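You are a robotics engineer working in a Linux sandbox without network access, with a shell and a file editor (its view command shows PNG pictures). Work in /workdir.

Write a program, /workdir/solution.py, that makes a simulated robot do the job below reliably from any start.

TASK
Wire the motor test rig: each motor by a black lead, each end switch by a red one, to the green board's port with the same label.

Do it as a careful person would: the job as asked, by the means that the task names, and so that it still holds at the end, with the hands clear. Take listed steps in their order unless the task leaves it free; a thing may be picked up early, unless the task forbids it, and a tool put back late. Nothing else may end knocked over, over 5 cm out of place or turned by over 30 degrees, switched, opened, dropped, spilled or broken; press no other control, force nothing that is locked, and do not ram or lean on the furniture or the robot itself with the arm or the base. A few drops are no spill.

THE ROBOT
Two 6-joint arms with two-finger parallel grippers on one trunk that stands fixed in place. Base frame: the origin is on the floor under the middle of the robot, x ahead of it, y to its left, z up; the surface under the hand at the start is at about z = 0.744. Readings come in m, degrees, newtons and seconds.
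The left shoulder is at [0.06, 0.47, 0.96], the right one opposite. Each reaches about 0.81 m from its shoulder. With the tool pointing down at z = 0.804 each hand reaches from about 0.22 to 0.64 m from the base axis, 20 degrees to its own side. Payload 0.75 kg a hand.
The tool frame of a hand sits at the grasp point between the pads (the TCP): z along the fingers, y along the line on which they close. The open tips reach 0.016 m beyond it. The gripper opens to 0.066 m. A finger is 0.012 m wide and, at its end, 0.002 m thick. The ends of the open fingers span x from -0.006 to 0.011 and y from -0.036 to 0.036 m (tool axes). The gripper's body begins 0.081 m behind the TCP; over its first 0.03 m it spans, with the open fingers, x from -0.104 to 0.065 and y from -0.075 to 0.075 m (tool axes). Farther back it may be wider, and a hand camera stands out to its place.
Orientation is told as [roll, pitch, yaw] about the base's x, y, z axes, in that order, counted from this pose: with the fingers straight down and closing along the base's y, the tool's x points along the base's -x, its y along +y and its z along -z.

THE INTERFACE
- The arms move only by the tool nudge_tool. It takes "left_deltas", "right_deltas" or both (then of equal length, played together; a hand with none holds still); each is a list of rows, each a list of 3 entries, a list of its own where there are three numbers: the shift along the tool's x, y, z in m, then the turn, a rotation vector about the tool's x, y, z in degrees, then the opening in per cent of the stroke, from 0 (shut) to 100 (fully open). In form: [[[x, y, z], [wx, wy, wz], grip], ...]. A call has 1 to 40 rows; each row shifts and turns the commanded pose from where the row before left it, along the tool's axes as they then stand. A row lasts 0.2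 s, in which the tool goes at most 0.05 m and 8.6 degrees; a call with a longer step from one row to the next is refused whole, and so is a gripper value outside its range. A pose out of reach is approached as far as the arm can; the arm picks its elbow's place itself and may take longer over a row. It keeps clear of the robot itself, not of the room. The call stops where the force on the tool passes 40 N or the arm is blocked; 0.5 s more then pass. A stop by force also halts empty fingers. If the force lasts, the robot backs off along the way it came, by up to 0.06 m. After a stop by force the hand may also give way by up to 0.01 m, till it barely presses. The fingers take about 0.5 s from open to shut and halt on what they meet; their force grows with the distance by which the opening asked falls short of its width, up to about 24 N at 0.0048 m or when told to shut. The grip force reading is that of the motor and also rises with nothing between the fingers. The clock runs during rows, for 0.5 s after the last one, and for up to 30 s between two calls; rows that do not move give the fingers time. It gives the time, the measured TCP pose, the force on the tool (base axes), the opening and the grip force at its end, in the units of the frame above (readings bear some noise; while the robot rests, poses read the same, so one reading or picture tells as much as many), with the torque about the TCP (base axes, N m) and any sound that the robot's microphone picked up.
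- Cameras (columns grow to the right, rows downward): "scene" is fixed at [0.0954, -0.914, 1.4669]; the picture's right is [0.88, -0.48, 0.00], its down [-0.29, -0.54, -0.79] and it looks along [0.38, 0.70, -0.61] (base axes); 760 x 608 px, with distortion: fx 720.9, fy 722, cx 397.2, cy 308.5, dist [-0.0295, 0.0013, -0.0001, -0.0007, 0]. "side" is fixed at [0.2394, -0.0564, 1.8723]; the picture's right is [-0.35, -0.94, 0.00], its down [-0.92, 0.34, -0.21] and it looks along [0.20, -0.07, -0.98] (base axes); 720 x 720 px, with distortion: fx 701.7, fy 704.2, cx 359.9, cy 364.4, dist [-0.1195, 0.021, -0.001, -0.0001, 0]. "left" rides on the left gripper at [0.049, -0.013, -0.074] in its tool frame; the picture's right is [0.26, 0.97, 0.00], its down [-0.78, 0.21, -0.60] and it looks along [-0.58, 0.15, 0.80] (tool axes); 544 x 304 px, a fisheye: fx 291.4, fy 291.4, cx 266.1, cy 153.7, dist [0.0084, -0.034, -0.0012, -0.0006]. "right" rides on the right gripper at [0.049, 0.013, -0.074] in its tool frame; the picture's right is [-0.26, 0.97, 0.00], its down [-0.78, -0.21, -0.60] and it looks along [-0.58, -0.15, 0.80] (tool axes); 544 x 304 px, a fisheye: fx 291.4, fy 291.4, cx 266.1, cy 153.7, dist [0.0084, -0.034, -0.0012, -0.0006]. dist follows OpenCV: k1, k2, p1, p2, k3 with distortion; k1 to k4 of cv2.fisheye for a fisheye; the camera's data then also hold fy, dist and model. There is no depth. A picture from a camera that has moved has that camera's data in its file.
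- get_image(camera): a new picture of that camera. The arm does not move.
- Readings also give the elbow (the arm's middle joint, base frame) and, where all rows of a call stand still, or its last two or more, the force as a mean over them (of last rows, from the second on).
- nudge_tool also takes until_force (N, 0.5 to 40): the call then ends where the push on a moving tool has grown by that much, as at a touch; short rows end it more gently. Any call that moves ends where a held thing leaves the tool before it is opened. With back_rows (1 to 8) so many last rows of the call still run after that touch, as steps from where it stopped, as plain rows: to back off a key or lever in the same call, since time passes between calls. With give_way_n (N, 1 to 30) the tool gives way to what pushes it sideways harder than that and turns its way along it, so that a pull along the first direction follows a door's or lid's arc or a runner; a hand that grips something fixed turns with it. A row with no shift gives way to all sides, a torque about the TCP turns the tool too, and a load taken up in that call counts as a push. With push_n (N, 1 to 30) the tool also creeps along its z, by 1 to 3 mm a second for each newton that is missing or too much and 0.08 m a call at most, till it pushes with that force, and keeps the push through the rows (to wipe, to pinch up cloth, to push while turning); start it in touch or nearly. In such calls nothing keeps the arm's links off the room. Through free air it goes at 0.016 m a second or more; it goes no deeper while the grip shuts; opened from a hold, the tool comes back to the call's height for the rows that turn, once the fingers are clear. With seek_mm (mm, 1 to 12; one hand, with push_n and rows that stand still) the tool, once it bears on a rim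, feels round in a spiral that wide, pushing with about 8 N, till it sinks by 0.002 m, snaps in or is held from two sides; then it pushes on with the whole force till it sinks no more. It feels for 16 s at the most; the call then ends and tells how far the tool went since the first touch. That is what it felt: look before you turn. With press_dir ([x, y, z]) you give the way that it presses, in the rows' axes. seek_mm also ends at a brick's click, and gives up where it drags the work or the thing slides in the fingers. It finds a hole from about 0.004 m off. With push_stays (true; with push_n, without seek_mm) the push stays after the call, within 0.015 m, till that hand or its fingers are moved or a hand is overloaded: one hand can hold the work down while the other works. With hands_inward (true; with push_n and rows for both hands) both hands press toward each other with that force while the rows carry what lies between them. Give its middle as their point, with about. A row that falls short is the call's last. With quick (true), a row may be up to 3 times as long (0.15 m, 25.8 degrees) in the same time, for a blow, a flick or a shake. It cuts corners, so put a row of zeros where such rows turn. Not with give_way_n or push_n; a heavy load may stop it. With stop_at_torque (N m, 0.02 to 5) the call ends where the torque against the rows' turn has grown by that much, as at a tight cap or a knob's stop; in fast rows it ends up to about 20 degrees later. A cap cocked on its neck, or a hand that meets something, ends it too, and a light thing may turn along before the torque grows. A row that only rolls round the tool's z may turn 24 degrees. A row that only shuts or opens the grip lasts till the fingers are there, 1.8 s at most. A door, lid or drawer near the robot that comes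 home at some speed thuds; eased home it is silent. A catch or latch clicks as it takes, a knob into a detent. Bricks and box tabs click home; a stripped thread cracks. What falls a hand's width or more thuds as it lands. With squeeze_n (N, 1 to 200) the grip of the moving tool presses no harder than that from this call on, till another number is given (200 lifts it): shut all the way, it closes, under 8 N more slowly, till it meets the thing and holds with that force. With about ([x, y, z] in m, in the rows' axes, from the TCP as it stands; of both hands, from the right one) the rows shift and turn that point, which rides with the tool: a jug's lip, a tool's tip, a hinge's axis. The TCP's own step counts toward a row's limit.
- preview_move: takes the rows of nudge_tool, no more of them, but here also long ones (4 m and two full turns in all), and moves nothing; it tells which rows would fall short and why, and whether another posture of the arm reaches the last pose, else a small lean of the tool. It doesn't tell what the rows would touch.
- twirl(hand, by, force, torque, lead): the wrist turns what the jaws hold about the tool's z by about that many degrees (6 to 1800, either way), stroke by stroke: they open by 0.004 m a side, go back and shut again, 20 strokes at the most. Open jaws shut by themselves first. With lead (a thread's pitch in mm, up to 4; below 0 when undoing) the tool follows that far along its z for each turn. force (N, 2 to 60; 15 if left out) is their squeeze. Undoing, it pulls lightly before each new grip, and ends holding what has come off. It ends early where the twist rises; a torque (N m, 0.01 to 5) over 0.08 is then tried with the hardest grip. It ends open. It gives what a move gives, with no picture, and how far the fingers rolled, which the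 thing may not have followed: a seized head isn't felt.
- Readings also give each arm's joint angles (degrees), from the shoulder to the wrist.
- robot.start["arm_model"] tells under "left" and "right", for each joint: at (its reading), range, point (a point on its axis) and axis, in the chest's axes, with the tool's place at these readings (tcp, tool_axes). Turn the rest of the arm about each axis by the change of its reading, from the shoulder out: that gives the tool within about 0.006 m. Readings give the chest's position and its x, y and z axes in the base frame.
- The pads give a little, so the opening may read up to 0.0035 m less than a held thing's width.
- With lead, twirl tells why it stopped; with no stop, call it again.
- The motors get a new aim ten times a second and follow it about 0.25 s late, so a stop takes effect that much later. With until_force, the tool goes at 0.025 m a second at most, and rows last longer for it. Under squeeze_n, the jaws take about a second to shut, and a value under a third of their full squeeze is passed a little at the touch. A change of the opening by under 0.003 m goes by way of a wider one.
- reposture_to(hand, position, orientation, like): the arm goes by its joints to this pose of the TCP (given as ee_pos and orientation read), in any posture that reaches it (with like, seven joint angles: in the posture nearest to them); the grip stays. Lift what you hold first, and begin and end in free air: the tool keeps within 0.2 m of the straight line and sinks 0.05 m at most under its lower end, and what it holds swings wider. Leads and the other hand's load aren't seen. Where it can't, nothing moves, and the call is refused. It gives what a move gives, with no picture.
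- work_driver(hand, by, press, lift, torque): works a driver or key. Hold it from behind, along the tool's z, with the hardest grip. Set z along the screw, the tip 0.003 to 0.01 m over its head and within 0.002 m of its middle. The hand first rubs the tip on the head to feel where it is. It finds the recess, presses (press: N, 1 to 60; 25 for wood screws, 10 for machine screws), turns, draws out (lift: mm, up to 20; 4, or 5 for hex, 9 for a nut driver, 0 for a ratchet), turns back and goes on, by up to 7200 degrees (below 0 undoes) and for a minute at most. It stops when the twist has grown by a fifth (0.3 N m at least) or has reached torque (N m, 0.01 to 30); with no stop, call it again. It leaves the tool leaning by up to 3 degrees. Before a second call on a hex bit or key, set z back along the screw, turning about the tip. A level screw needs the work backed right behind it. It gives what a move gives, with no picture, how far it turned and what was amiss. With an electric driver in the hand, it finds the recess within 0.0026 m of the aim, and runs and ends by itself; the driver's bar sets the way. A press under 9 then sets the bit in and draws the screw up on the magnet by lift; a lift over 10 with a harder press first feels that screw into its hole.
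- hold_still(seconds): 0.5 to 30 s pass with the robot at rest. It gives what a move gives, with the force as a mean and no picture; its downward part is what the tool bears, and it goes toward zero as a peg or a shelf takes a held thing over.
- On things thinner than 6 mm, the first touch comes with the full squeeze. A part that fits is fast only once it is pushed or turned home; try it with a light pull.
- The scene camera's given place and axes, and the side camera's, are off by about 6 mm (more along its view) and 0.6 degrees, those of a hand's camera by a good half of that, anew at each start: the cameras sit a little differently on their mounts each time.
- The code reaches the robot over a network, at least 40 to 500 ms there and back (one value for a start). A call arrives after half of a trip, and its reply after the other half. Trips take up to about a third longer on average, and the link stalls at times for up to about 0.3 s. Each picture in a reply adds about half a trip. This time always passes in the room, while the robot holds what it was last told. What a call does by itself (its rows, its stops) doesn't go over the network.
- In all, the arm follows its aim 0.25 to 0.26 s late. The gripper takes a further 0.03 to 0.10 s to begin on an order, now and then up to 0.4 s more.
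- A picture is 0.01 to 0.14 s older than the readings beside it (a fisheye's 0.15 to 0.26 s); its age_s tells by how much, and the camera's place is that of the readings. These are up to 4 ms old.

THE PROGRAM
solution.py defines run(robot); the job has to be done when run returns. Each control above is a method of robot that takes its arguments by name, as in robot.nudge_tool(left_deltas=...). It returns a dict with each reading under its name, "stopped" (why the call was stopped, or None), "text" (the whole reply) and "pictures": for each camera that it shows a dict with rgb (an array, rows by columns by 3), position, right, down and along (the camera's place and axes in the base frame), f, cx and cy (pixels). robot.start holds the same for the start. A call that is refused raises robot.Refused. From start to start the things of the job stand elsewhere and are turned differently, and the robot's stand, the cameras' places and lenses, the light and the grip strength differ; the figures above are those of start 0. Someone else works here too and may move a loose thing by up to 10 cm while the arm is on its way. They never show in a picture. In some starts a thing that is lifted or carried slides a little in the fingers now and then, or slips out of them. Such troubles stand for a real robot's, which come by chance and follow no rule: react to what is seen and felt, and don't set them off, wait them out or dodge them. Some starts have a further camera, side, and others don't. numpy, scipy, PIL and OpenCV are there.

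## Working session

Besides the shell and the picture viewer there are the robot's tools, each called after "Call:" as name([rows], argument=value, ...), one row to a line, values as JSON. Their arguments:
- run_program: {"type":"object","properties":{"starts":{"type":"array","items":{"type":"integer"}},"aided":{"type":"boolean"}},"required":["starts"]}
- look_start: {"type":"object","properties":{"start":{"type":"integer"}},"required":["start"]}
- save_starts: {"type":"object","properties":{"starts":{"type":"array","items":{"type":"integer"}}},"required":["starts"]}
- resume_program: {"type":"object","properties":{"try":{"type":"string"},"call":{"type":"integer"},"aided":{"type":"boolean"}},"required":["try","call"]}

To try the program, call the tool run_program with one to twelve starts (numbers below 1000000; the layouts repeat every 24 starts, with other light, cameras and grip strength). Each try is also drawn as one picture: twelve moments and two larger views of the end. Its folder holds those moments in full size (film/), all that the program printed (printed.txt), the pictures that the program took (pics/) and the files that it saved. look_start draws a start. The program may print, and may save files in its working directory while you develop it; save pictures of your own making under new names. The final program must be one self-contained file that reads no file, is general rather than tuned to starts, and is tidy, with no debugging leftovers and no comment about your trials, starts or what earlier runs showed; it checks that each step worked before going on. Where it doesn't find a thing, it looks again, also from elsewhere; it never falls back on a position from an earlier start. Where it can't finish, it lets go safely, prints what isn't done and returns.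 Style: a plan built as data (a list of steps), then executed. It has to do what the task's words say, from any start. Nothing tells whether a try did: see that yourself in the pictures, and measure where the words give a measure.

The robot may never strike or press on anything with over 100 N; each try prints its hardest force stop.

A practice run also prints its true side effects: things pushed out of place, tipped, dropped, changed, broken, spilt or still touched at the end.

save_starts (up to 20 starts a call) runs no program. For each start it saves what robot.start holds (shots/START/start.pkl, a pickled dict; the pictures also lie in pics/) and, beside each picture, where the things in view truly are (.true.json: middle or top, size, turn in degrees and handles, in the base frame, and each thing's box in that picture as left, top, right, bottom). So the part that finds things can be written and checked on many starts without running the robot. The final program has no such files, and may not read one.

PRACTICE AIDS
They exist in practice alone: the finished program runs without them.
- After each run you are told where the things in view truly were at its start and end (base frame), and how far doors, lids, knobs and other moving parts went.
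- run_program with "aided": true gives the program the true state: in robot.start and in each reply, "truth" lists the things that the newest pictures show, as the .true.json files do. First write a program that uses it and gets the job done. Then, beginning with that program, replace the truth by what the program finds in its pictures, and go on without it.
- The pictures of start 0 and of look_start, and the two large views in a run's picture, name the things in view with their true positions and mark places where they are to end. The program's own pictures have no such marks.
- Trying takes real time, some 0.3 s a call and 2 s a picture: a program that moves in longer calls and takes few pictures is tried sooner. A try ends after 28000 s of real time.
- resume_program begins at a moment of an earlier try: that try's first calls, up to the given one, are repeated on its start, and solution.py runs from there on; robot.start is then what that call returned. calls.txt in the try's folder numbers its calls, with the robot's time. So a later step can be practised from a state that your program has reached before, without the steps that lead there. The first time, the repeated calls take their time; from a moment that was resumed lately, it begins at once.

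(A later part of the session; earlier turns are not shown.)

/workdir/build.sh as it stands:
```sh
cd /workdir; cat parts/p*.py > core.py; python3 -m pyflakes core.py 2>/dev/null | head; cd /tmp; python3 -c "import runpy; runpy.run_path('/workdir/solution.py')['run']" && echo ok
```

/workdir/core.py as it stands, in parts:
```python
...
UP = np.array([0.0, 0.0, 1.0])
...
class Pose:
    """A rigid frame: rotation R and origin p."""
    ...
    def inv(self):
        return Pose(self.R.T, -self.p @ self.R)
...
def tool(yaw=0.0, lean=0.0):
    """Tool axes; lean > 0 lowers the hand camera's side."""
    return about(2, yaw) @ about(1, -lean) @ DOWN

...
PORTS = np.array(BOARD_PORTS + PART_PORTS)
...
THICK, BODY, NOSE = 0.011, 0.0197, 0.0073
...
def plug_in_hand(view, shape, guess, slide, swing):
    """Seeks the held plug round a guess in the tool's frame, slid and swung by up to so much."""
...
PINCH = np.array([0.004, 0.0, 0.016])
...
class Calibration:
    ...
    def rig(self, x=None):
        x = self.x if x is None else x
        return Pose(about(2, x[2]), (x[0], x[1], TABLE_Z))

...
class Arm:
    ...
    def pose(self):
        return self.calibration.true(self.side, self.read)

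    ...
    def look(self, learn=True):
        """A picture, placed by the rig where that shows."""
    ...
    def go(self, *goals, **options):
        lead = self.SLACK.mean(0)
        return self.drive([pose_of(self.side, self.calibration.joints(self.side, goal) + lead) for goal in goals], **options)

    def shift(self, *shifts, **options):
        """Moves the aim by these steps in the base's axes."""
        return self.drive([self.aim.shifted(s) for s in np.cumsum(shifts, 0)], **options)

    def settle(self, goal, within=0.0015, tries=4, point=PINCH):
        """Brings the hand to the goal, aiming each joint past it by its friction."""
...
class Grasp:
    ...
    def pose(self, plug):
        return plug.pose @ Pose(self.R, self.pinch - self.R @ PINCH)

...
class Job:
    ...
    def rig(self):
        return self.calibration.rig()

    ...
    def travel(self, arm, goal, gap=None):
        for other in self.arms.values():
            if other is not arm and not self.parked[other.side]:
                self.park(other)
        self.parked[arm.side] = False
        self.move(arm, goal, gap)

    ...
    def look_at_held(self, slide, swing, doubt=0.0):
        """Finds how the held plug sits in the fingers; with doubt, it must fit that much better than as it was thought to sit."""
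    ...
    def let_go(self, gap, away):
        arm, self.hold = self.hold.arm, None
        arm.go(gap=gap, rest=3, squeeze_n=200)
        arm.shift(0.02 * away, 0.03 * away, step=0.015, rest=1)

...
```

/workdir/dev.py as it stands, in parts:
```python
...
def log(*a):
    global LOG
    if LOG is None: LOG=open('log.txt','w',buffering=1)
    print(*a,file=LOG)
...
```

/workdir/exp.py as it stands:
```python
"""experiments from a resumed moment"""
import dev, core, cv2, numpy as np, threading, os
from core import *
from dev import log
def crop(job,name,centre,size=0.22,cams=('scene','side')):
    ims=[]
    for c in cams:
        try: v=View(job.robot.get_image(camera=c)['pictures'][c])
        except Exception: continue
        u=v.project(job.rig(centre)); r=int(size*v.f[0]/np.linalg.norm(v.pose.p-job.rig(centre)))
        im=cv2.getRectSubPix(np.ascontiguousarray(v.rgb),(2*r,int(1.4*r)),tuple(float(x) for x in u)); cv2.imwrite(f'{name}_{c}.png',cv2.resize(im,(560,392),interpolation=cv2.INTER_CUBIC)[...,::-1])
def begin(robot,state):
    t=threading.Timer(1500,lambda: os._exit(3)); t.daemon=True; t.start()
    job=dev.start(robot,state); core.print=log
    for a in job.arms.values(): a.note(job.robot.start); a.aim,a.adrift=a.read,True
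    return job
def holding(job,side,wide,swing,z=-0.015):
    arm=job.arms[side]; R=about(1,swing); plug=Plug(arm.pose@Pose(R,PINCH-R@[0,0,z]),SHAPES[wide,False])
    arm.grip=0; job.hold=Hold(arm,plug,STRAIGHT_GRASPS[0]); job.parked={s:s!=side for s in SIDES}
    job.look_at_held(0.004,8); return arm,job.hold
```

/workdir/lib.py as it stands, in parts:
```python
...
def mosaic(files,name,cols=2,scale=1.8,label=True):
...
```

```bash
cd /workdir; cat > solution.py <<'EOF'
import sys; sys.path.insert(0,"/workdir")
from exp import *
def run(robot):
    job=begin(robot,'/workdir/runs/021_start7/st074.pkl')
    arm,hold=holding(job,'right',True,68,-0.018)
    port,lean=3,38
    ahead=job.rig.R[:,0]
    tilt=hold.swing-lean
    over=lambda h,x=0.0: job.rig@Pose(tool(0,-tilt),PORTS[port]+[x,0,h])@Pose(p=[0,0,-NOSE])@hold.pose.inv
    def tell(w):
        v=arm.look(); f=plug_in_hand(v,hold.plug.shape,hold.pose,0.002,12) if w=='x' else None
        log('==',w,'tip',(job.rig.inv(v.tool(hold.tip))-PORTS[port])*1000,'pinch',(job.rig.inv(v.tool(PINCH))-PORTS[port])*1000,'kin',(job.rig.inv(arm.pose(PINCH))-PORTS[port])*1000)
    job.travel(arm,over(0.03,-0.02)); job.look_at_held(0.002,4); tilt=hold.swing-lean
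    crop(job,'e0',[0.0,-0.12,0.06],0.16)
    arm.settle(over(0.004,0.001),tries=1); tell('near')
    arm.settle(over(0.002,0.001),within=0.001,tries=3,point=hold.tip); tell('over')
    down=(-UP@arm.aim.R).tolist()
    arm.go(rest=6,push_n=2,press_dir=down); tell('pressed')
    arm.go(squeeze_n=5,rest=2)
    gap=job.rig.inv(arm.pose(PINCH))[0]-PORTS[port,0]
    arm.shift(-ahead*gap/2,step=0.002,rest=1,push_n=2,press_dir=down); tell('half')
    gap=job.rig.inv(arm.pose(PINCH))[0]-PORTS[port,0]
    arm.shift(-ahead*(gap+0.001),step=0.002,rest=1,push_n=2,press_dir=down); tell('full')
    crop(job,'e1',[0.0,-0.12,0.06],0.16)
    arm.go(squeeze_n=200,rest=3)
    arm.go(rest=5,push_n=14,seek_mm=4,press_dir=down); tell('seek')
    job.let_go(0.027,-arm.pose.R[:,2]); tell('off')
    crop(job,'e2',[0.0,-0.12,0.06],0.16)
EOF
sh build.sh
```

```text
ok
```

Call:
resume_program(try="021_start7", call=100)

```text
start 7: the program ran to its end; ended at 275 s after 29 calls; force stops 0; side effects: none; picture: runs/023_start7/film.png
truly, at the start (base frame, m): motor lead middle [0.49, 0.191, 0.743]; motor plug middle [0.499, 0.369, 0.745], turned -3.0 degrees; motor plug middle [0.48, 0.013, 0.745], turned -3.0 degrees; motor lead middle [0.494, -0.306, 0.743]; motor plug middle [0.515, -0.128, 0.745], turned -7.0 degrees; motor plug middle [0.472, -0.483, 0.745], turned -7.0 degrees; motor lead middle [0.567, 0.015, 0.743]; motor plug middle [0.546, 0.193, 0.745], turned 7.0 degrees; motor plug middle [0.59, -0.162, 0.745], turned 6.0 degrees; motor lead middle [0.562, -0.179, 0.744]; motor plug middle [0.594, -0.004, 0.746], turned -13.0 degrees; motor plug middle [0.537, -0.356, 0.745], turned -8.0 degrees; switch lead middle [0.452, 0.174, 0.743]; switch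 plug middle [0.455, 0.338, 0.745], turned -1.0 degrees; switch plug middle [0.449, 0.011, 0.745], turned -1.0 degrees; switch lead middle [0.42, -0.172, 0.743]
truly, at the end (base frame, m): motor lead middle [0.49, 0.191, 0.743]; motor plug middle [0.499, 0.369, 0.745], turned -3.0 degrees; motor plug middle [0.48, 0.013, 0.745], turned -3.0 degrees; motor lead middle [0.309, -0.249, 0.864]; motor plug middle [0.293, -0.139, 0.776], turned 90.0 degrees; motor plug middle [0.306, -0.365, 0.809], turned -89.0 degrees; motor lead middle [0.567, 0.015, 0.743]; motor plug middle [0.546, 0.193, 0.745], turned 7.0 degrees; motor plug middle [0.59, -0.162, 0.745], turned 6.0 degrees; motor lead middle [0.562, -0.179, 0.744]; motor plug middle [0.594, -0.004, 0.746], turned -13.0 degrees; motor plug middle [0.537, -0.356, 0.745], turned -8.0 degrees; switch lead middle [0.452, 0.174, 0.743]; switch plug middle [0.455, 0.338, 0.745], turned -1.0 degrees; switch plug middle [0.449, 0.011, 0.745], turned -1.0 degrees; switch lead middle [0.42, -0.172, 0.743]
```

```bash
cd /workdir; d=$(ls -d runs/*|tail -1); cut -c1-170 $d/log.txt; python3 -c "
from lib import *
d='$d/'
f=sorted(glob.glob(d+'p*.png'))[1:7]+sorted(glob.glob(d+'e*_scene.png'))
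mosaic(f,'a',cols=3,scale=1)"
```

```text
    #76 look r 41 0.67 s2 [0.6 0.5 0.9] pinch [148.8 -81.4  32.7]
   held#76 b71 pinch[ -0.9 -21.1] sc 0.80  (guess b68 [ -0. -18.])
    #77 rep r 0  [0.469, -0.1676, 0.7843] [3.1, 18.8, -109.2] F [0.0, 0.0, -0.3] op 0.0159 q [16.4, 33.4, 130.2] t 241.2
    #78 nud r 20  [0.2862, -0.131, 0.836] [-3.9, -39.3, 5.0] F [0.1, 1.2, -1.4] op 0.0159 q [-58.7, 45.9, 114.9] t 246.0
    #79 look r 269 0.84 s1 [ 0.1  0.6 -0.1] pinch [-33.1 -59.3  78.4]
   held#79 b68 pinch[ -0.6 -20.7] sc 0.66  (guess b71 [ -0.9 -21.1])
    #82 nud r 4  [0.3014, -0.1305, 0.812] [-3.7, -39.0, 4.5] F [-0.9, -2.0, 1.8] op 0.0159 q [-62.2, 42.9, 117.9] t 248.8
    #83 look r 244 0.80 s0 [-0.   0.5 -0.2] pinch [-17.7 -59.1  54.7]
== near tip [-2.1  0.4  3.1] pinch [12.3  0.9 27.1] kin [12.3  1.2 27. ]
    #84 nud r 2  [0.3034, -0.1289, 0.8116] [-2.9, -39.3, 4.1] F [-0.8, 0.5, 0.7] op 0.0159 q [-63.1, 42.4, 118.8] t 250.5
    #85 nud r 2  [0.3042, -0.1306, 0.8114] [-3.7, -39.4, 4.0] F [-1.0, -2.3, 0.4] op 0.0159 q [-62.6, 43.2, 118.5] t 251.6
    #86 look r 229 0.81 s0 [-0.   0.2 -0.3] pinch [-14.9 -59.5  53.9]
== over tip [0.8 0.1 2.2] pinch [15.1  0.5 26.3] kin [15.1  0.7 26.1]
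    #87 nud r 6 {'push_n': 2} [0.3048, -0.1307, 0.8064] [-4.1, -39.5, 4.4] F [-2.4, -4.1, 4.1] op 0.0159 q [-63.5, 43.0, 119.2] t 254.1
    #88 look r 226 0.76 s0 [ 0.1  0.1 -0.3] pinch [-14.2 -59.7  49.2]
== pressed tip [ 1.6 -0.3 -2.5] pinch [15.8  0.3 21.6] kin [15.9  0.4 21.4]
    #89 nud r 2 {'squeeze_n': 5} [0.3058, -0.1297, 0.8062] [-3.6, -39.8, 4.0] F [-0.4, -1.4, 2.2] op 0.0166 q [-64.2, 42.9, 120.1] t 255.7
    #90 nud r 6 {'push_n': 2} [0.3045, -0.1296, 0.807] [-3.4, -40.2, 3.4] F [2.9, -0.4, 3.7] op 0.0166 q [-64.3, 43.4, 120.9] t 257.6
    #91 look r 225 0.76 s0 [-0.1  0.2 -0.3] pinch [-14.1 -58.9  49.7]
== half tip [ 1.9  0.9 -2.2] pinch [15.9  1.1 22.1] kin [15.8  1.3 21.8]
    #92 nud r 10 {'push_n': 2} [0.2869, -0.129, 0.8047] [-3.8, -40.2, 3.7] F [2.9, 1.0, 1.2] op 0.0167 q [-63.4, 44.7, 122.8] t 260.8
    #93 look r 261 0.73 s0 [ 0.2 -0.  -0.2] pinch [-32.1 -58.5  47.5]
== full tip [-16.1   1.2  -4.4] pinch [-2.1  1.5 19.9] kin [-1.9  1.5 19.7]
    #96 nud r 3 {'squeeze_n': 200} [0.286, -0.1293, 0.8045] [-3.6, -40.3, 3.6] F [1.6, 1.1, 4.3] op 0.0161 q [-63.6, 44.6, 123.1] t 263.4
  ! #97 nudge_tool heard=snap stopped=row 5 (right hand): sankhe measured one [0.0004, 0.0003, -0.0027]
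    #97 nud r 5 {'push_n': 14, 'seek_mm': 4} [0.2862, -0.1292, 0.8018] [-3.2, -40.8, 3.1] F [0.0, 0.0, 2.6] op 0.016 q [-64.8, 44.6, 125.0] t 270.2
    #98 look r 235 0.71 s0 [ 0.3  0.2 -0.4] pinch [-32.3 -58.4  44.6]
== seek tip [-16.    1.5  -7.4] pinch [-2.3  1.6 17. ] kin [-2.   1.8 16.7]
    #99 nud r 3 {'squeeze_n': 200} [0.286, -0.1294, 0.8018] [-3.2, -40.7, 2.9] F [0.7, -0.9, 0.7] op 0.027 q [-64.7, 44.6, 125.0] t 272.2
    #100 nud r 5  [0.2567, -0.1268, 0.8375] [-3.4, -40.8, 2.7] F [0.9, 2.7, -2.1] op 0.027 q [-57.5, 50.1, 120.3] t 274.0
    #101 look r 413 0.81 s0 [-0.   0.1 -0.3] pinch [-62.3 -55.7  79.7]
== off tip [-46.2   4.2  27.8] pinch [-32.3   4.3  52.1] kin [-32.3   4.4  51.8]
```

View /workdir/v/a.png

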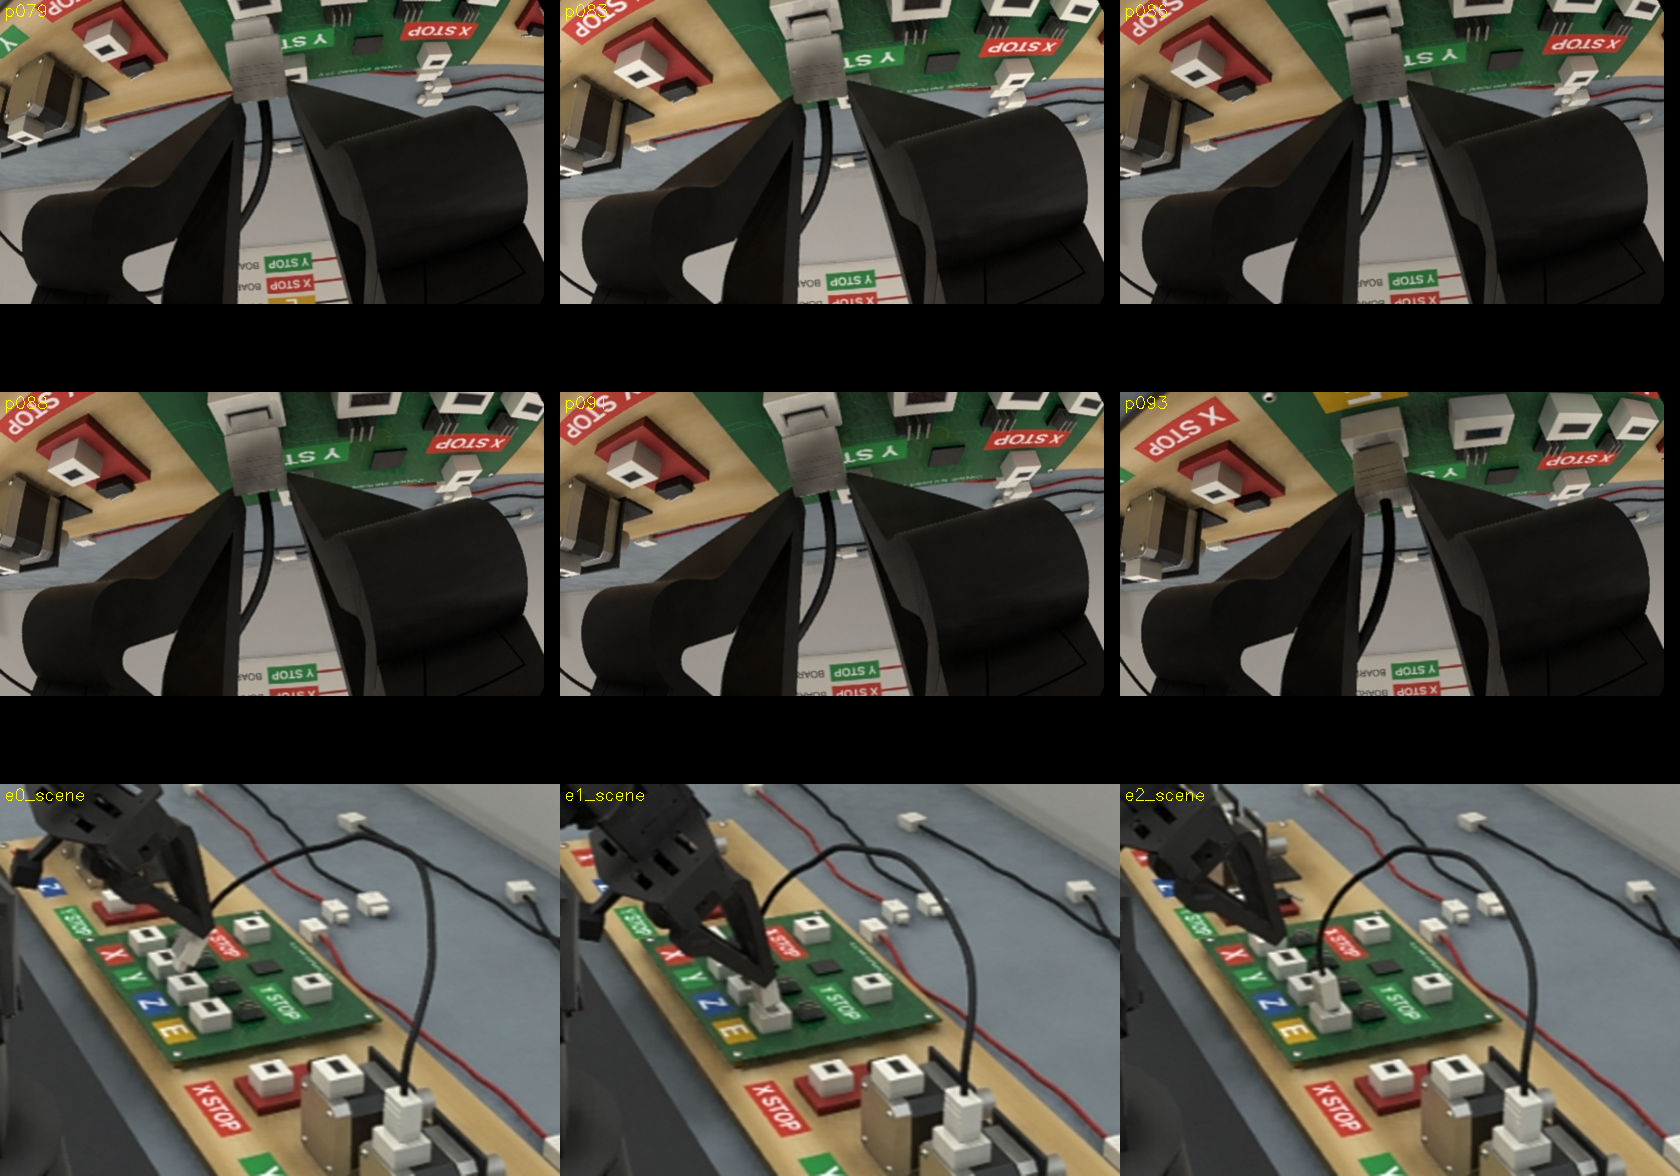

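```bash
cd /workdir
python3 - <<'EOF'
from lib import *
import re
ims=[]
for s in (0,1,3,4,6,8,9,11,14,17,22):
    d=f'runs/021_start{s}/'; f=sorted(glob.glob(d+'s[0-9]*.jpg'))[0]
    im=cv2.imread(f)[:290,:,::-1].copy(); cv2.putText(im,str(s),(5,280),0,1,(255,255,255),2); ims.append(im)
    L=open(d+'log.txt').read(); L=L[:L.index('< choose')]
    print(s,' '.join(re.sub(r'\s+',' ',m).replace('from','f') for m in re.findall(r'break#\d+ (.*)',L)))
mosaic(ims,'a',cols=2,scale=0.8)
EOF
```

```text
0 at[114.8 280.3] f[ 87.2 368.6] 0.08 at[114.8 280.3] f[115.2 125.9] 1.28 at[ 210.8 -162. ] f[211.3 -70. ] 0.15 at[ 210.8 -162. ] f[ 166.2 -256.1] 1.40 at[267.8 -1.8] f[272.9 -45.4] 1.01 at[267.8 -1.8] f[ 166.2 -256.1] 0.24
1 at[154.9 124.4] f[163.3 247.9] 0.02 at[154.9 124.4] f[203.6 273.1] 1.32 at[ 178.9 -213.3] f[216.5 -44. ] 0.97 at[ 178.9 -213.3] f[265. 31.2] 0.08
3 at[218. 196.8] f[210.4 387.8] 0.05 at[218. 196.8] f[181.4 53.6] 0.35 at[ 132.8 -107.3] f[ 179.7 -272.4] 0.98 at[ 132.8 -107.3] f[134.1 -99.3] 1.43
4 at[ 123.2 -156.9] f[ 154.8 -372.5] 1.03 at[ 123.2 -156.9] f[ 106.9 -413.9] 0.15 at[138.1 305. ] f[ 97.2 125.1] 0.82 at[138.1 305. ] f[153.3 122.9] 1.51
6 
8 at[216.2 215.4] f[150.9 9.5] 0.13 at[216.2 215.4] f[178.7 322.5] 0.24
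9 
11 
14 at[191.5 151.4] f[227.3 93.7] 0.11 at[191.5 151.4] f[189.3 42.1] 0.58 at[144.9 281. ] f[227.3 93.7] 0.26 at[144.9 281. ] f[127. 113.] 1.32
17 at[148.6 200.4] f[223.7 396.5] 0.22 at[148.6 200.4] f[158.2 312.9] 1.48 at[ 214.4 -112.3] f[ 255.7 -301.5] 0.37 at[ 214.4 -112.3] f[265.2 36.8] 1.60
22 at[ 103.3 -252.2] f[ 78.3 -369. ] 0.10 at[ 103.3 -252.2] f[ 86.7 -410.8] 0.56 at[ 110.9 -186.5] f[ 78.3 -369. ] 0.95 at[ 110.9 -186.5] f[ 86.7 -410.8] 0.83
```

View /workdir/v/a.png

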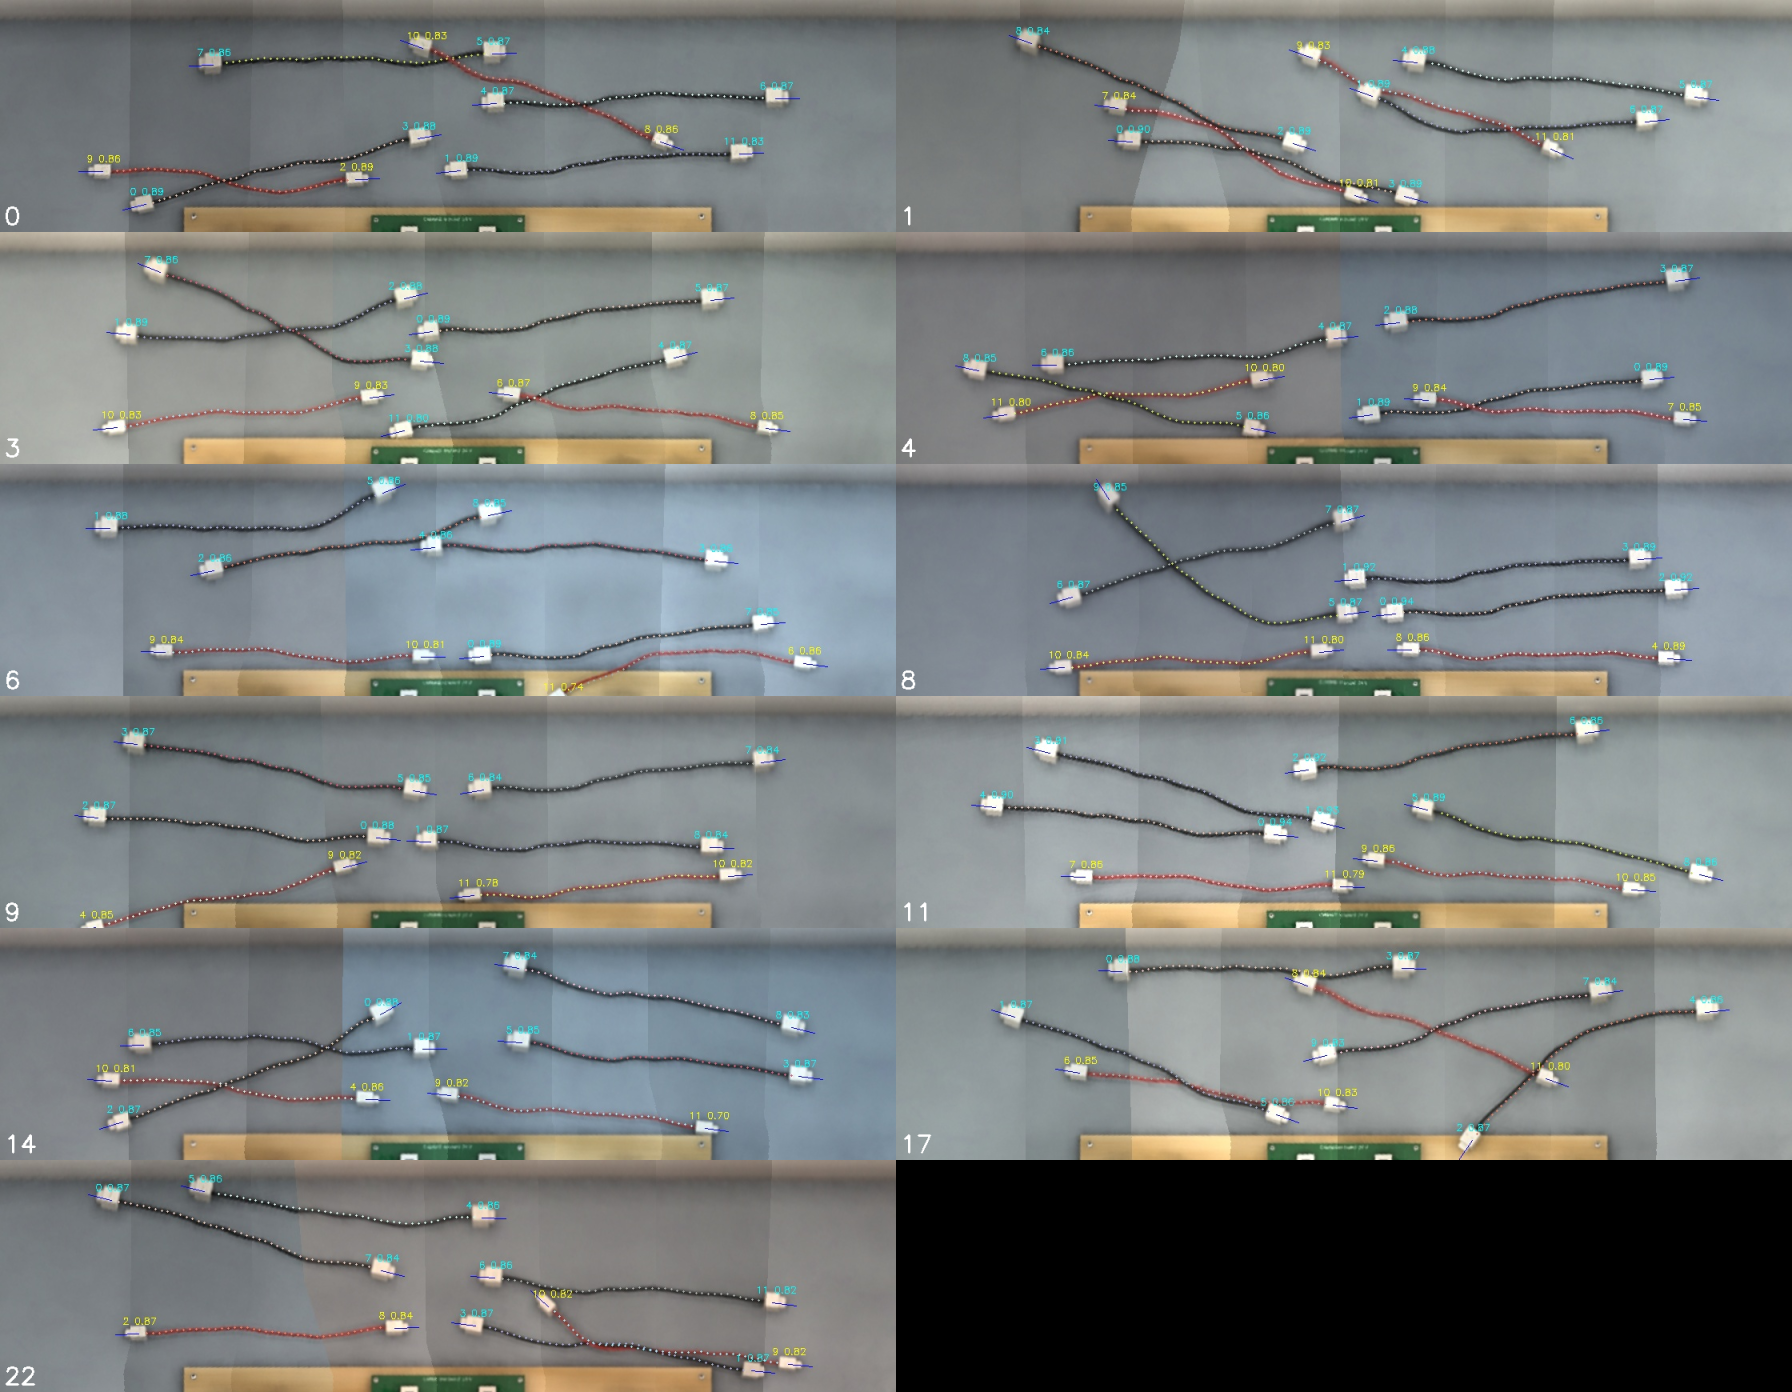

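```bash
cd /workdir; grep -E "ranked|survey s|TROUBLE" runs/021_start14/log.txt | tail -9 | cut -c1-200;  grep -E "ranked|survey s" runs/021_start22/log.txt | tail -4 | cut -c1-200; python3 - <<'EOF'
from lib import *
ims=[]
for s in (14,22):
    d=f'runs/021_start{s}/'; f=sorted(glob.glob(d+'s[0-9]*.jpg'))[-1]
    ims.append(cv2.imread(f)[:400,:,::-1])
mosaic(ims,'a',cols=1,scale=1)
EOF
```

```text
   survey s676 plugs 2 mated 2 wall 0.320 minscore 0.85 norig 0
< #676 advance TROUBLE the lead's other plug isn't found
   ranked ()
   survey s693 plugs 2 mated 2 wall 0.320 minscore 0.84 norig 0
   ranked ()
   survey s708 plugs 2 mated 2 wall 0.320 minscore 0.85 norig 0
   ranked ()
   survey s719 plugs 2 mated 2 wall 0.320 minscore 0.85 norig 0
< #719 advance TROUBLE the lead's other plug isn't found
   ranked ()
   survey s527 plugs 6 mated 6 wall 0.320 minscore 0.67 norig 1
   ranked ()
   survey s538 plugs 6 mated 6 wall 0.320 minscore 0.68 norig 1
```

View /workdir/v/a.png

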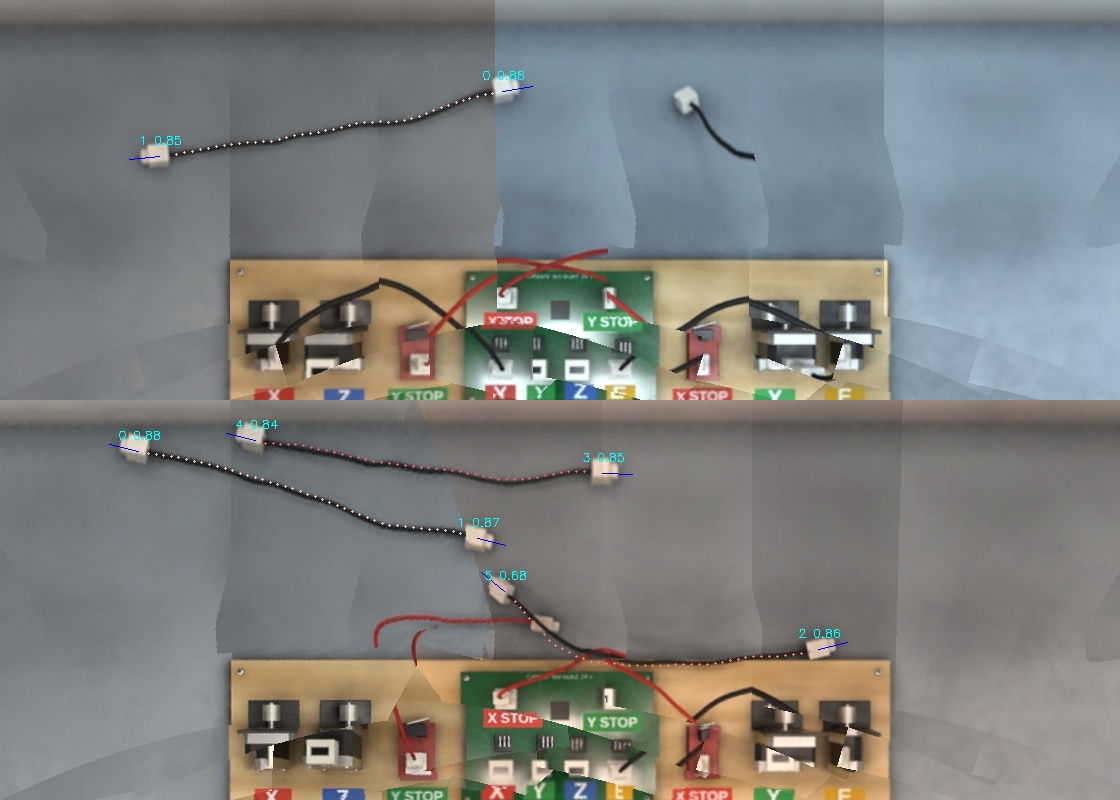

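```bash
cd /workdir; wc -l parts/*.py dev.py exp.py off.py stats.py
```

```text
  197 parts/p1_base.py
  166 parts/p2_models.py
  235 parts/p3_arm.py
   68 parts/p4_find.py
  254 parts/p5_leads.py
  146 parts/p6_room.py
  477 parts/p7_job.py
  137 dev.py
   20 exp.py
   21 off.py
   21 stats.py
 1742 total
```

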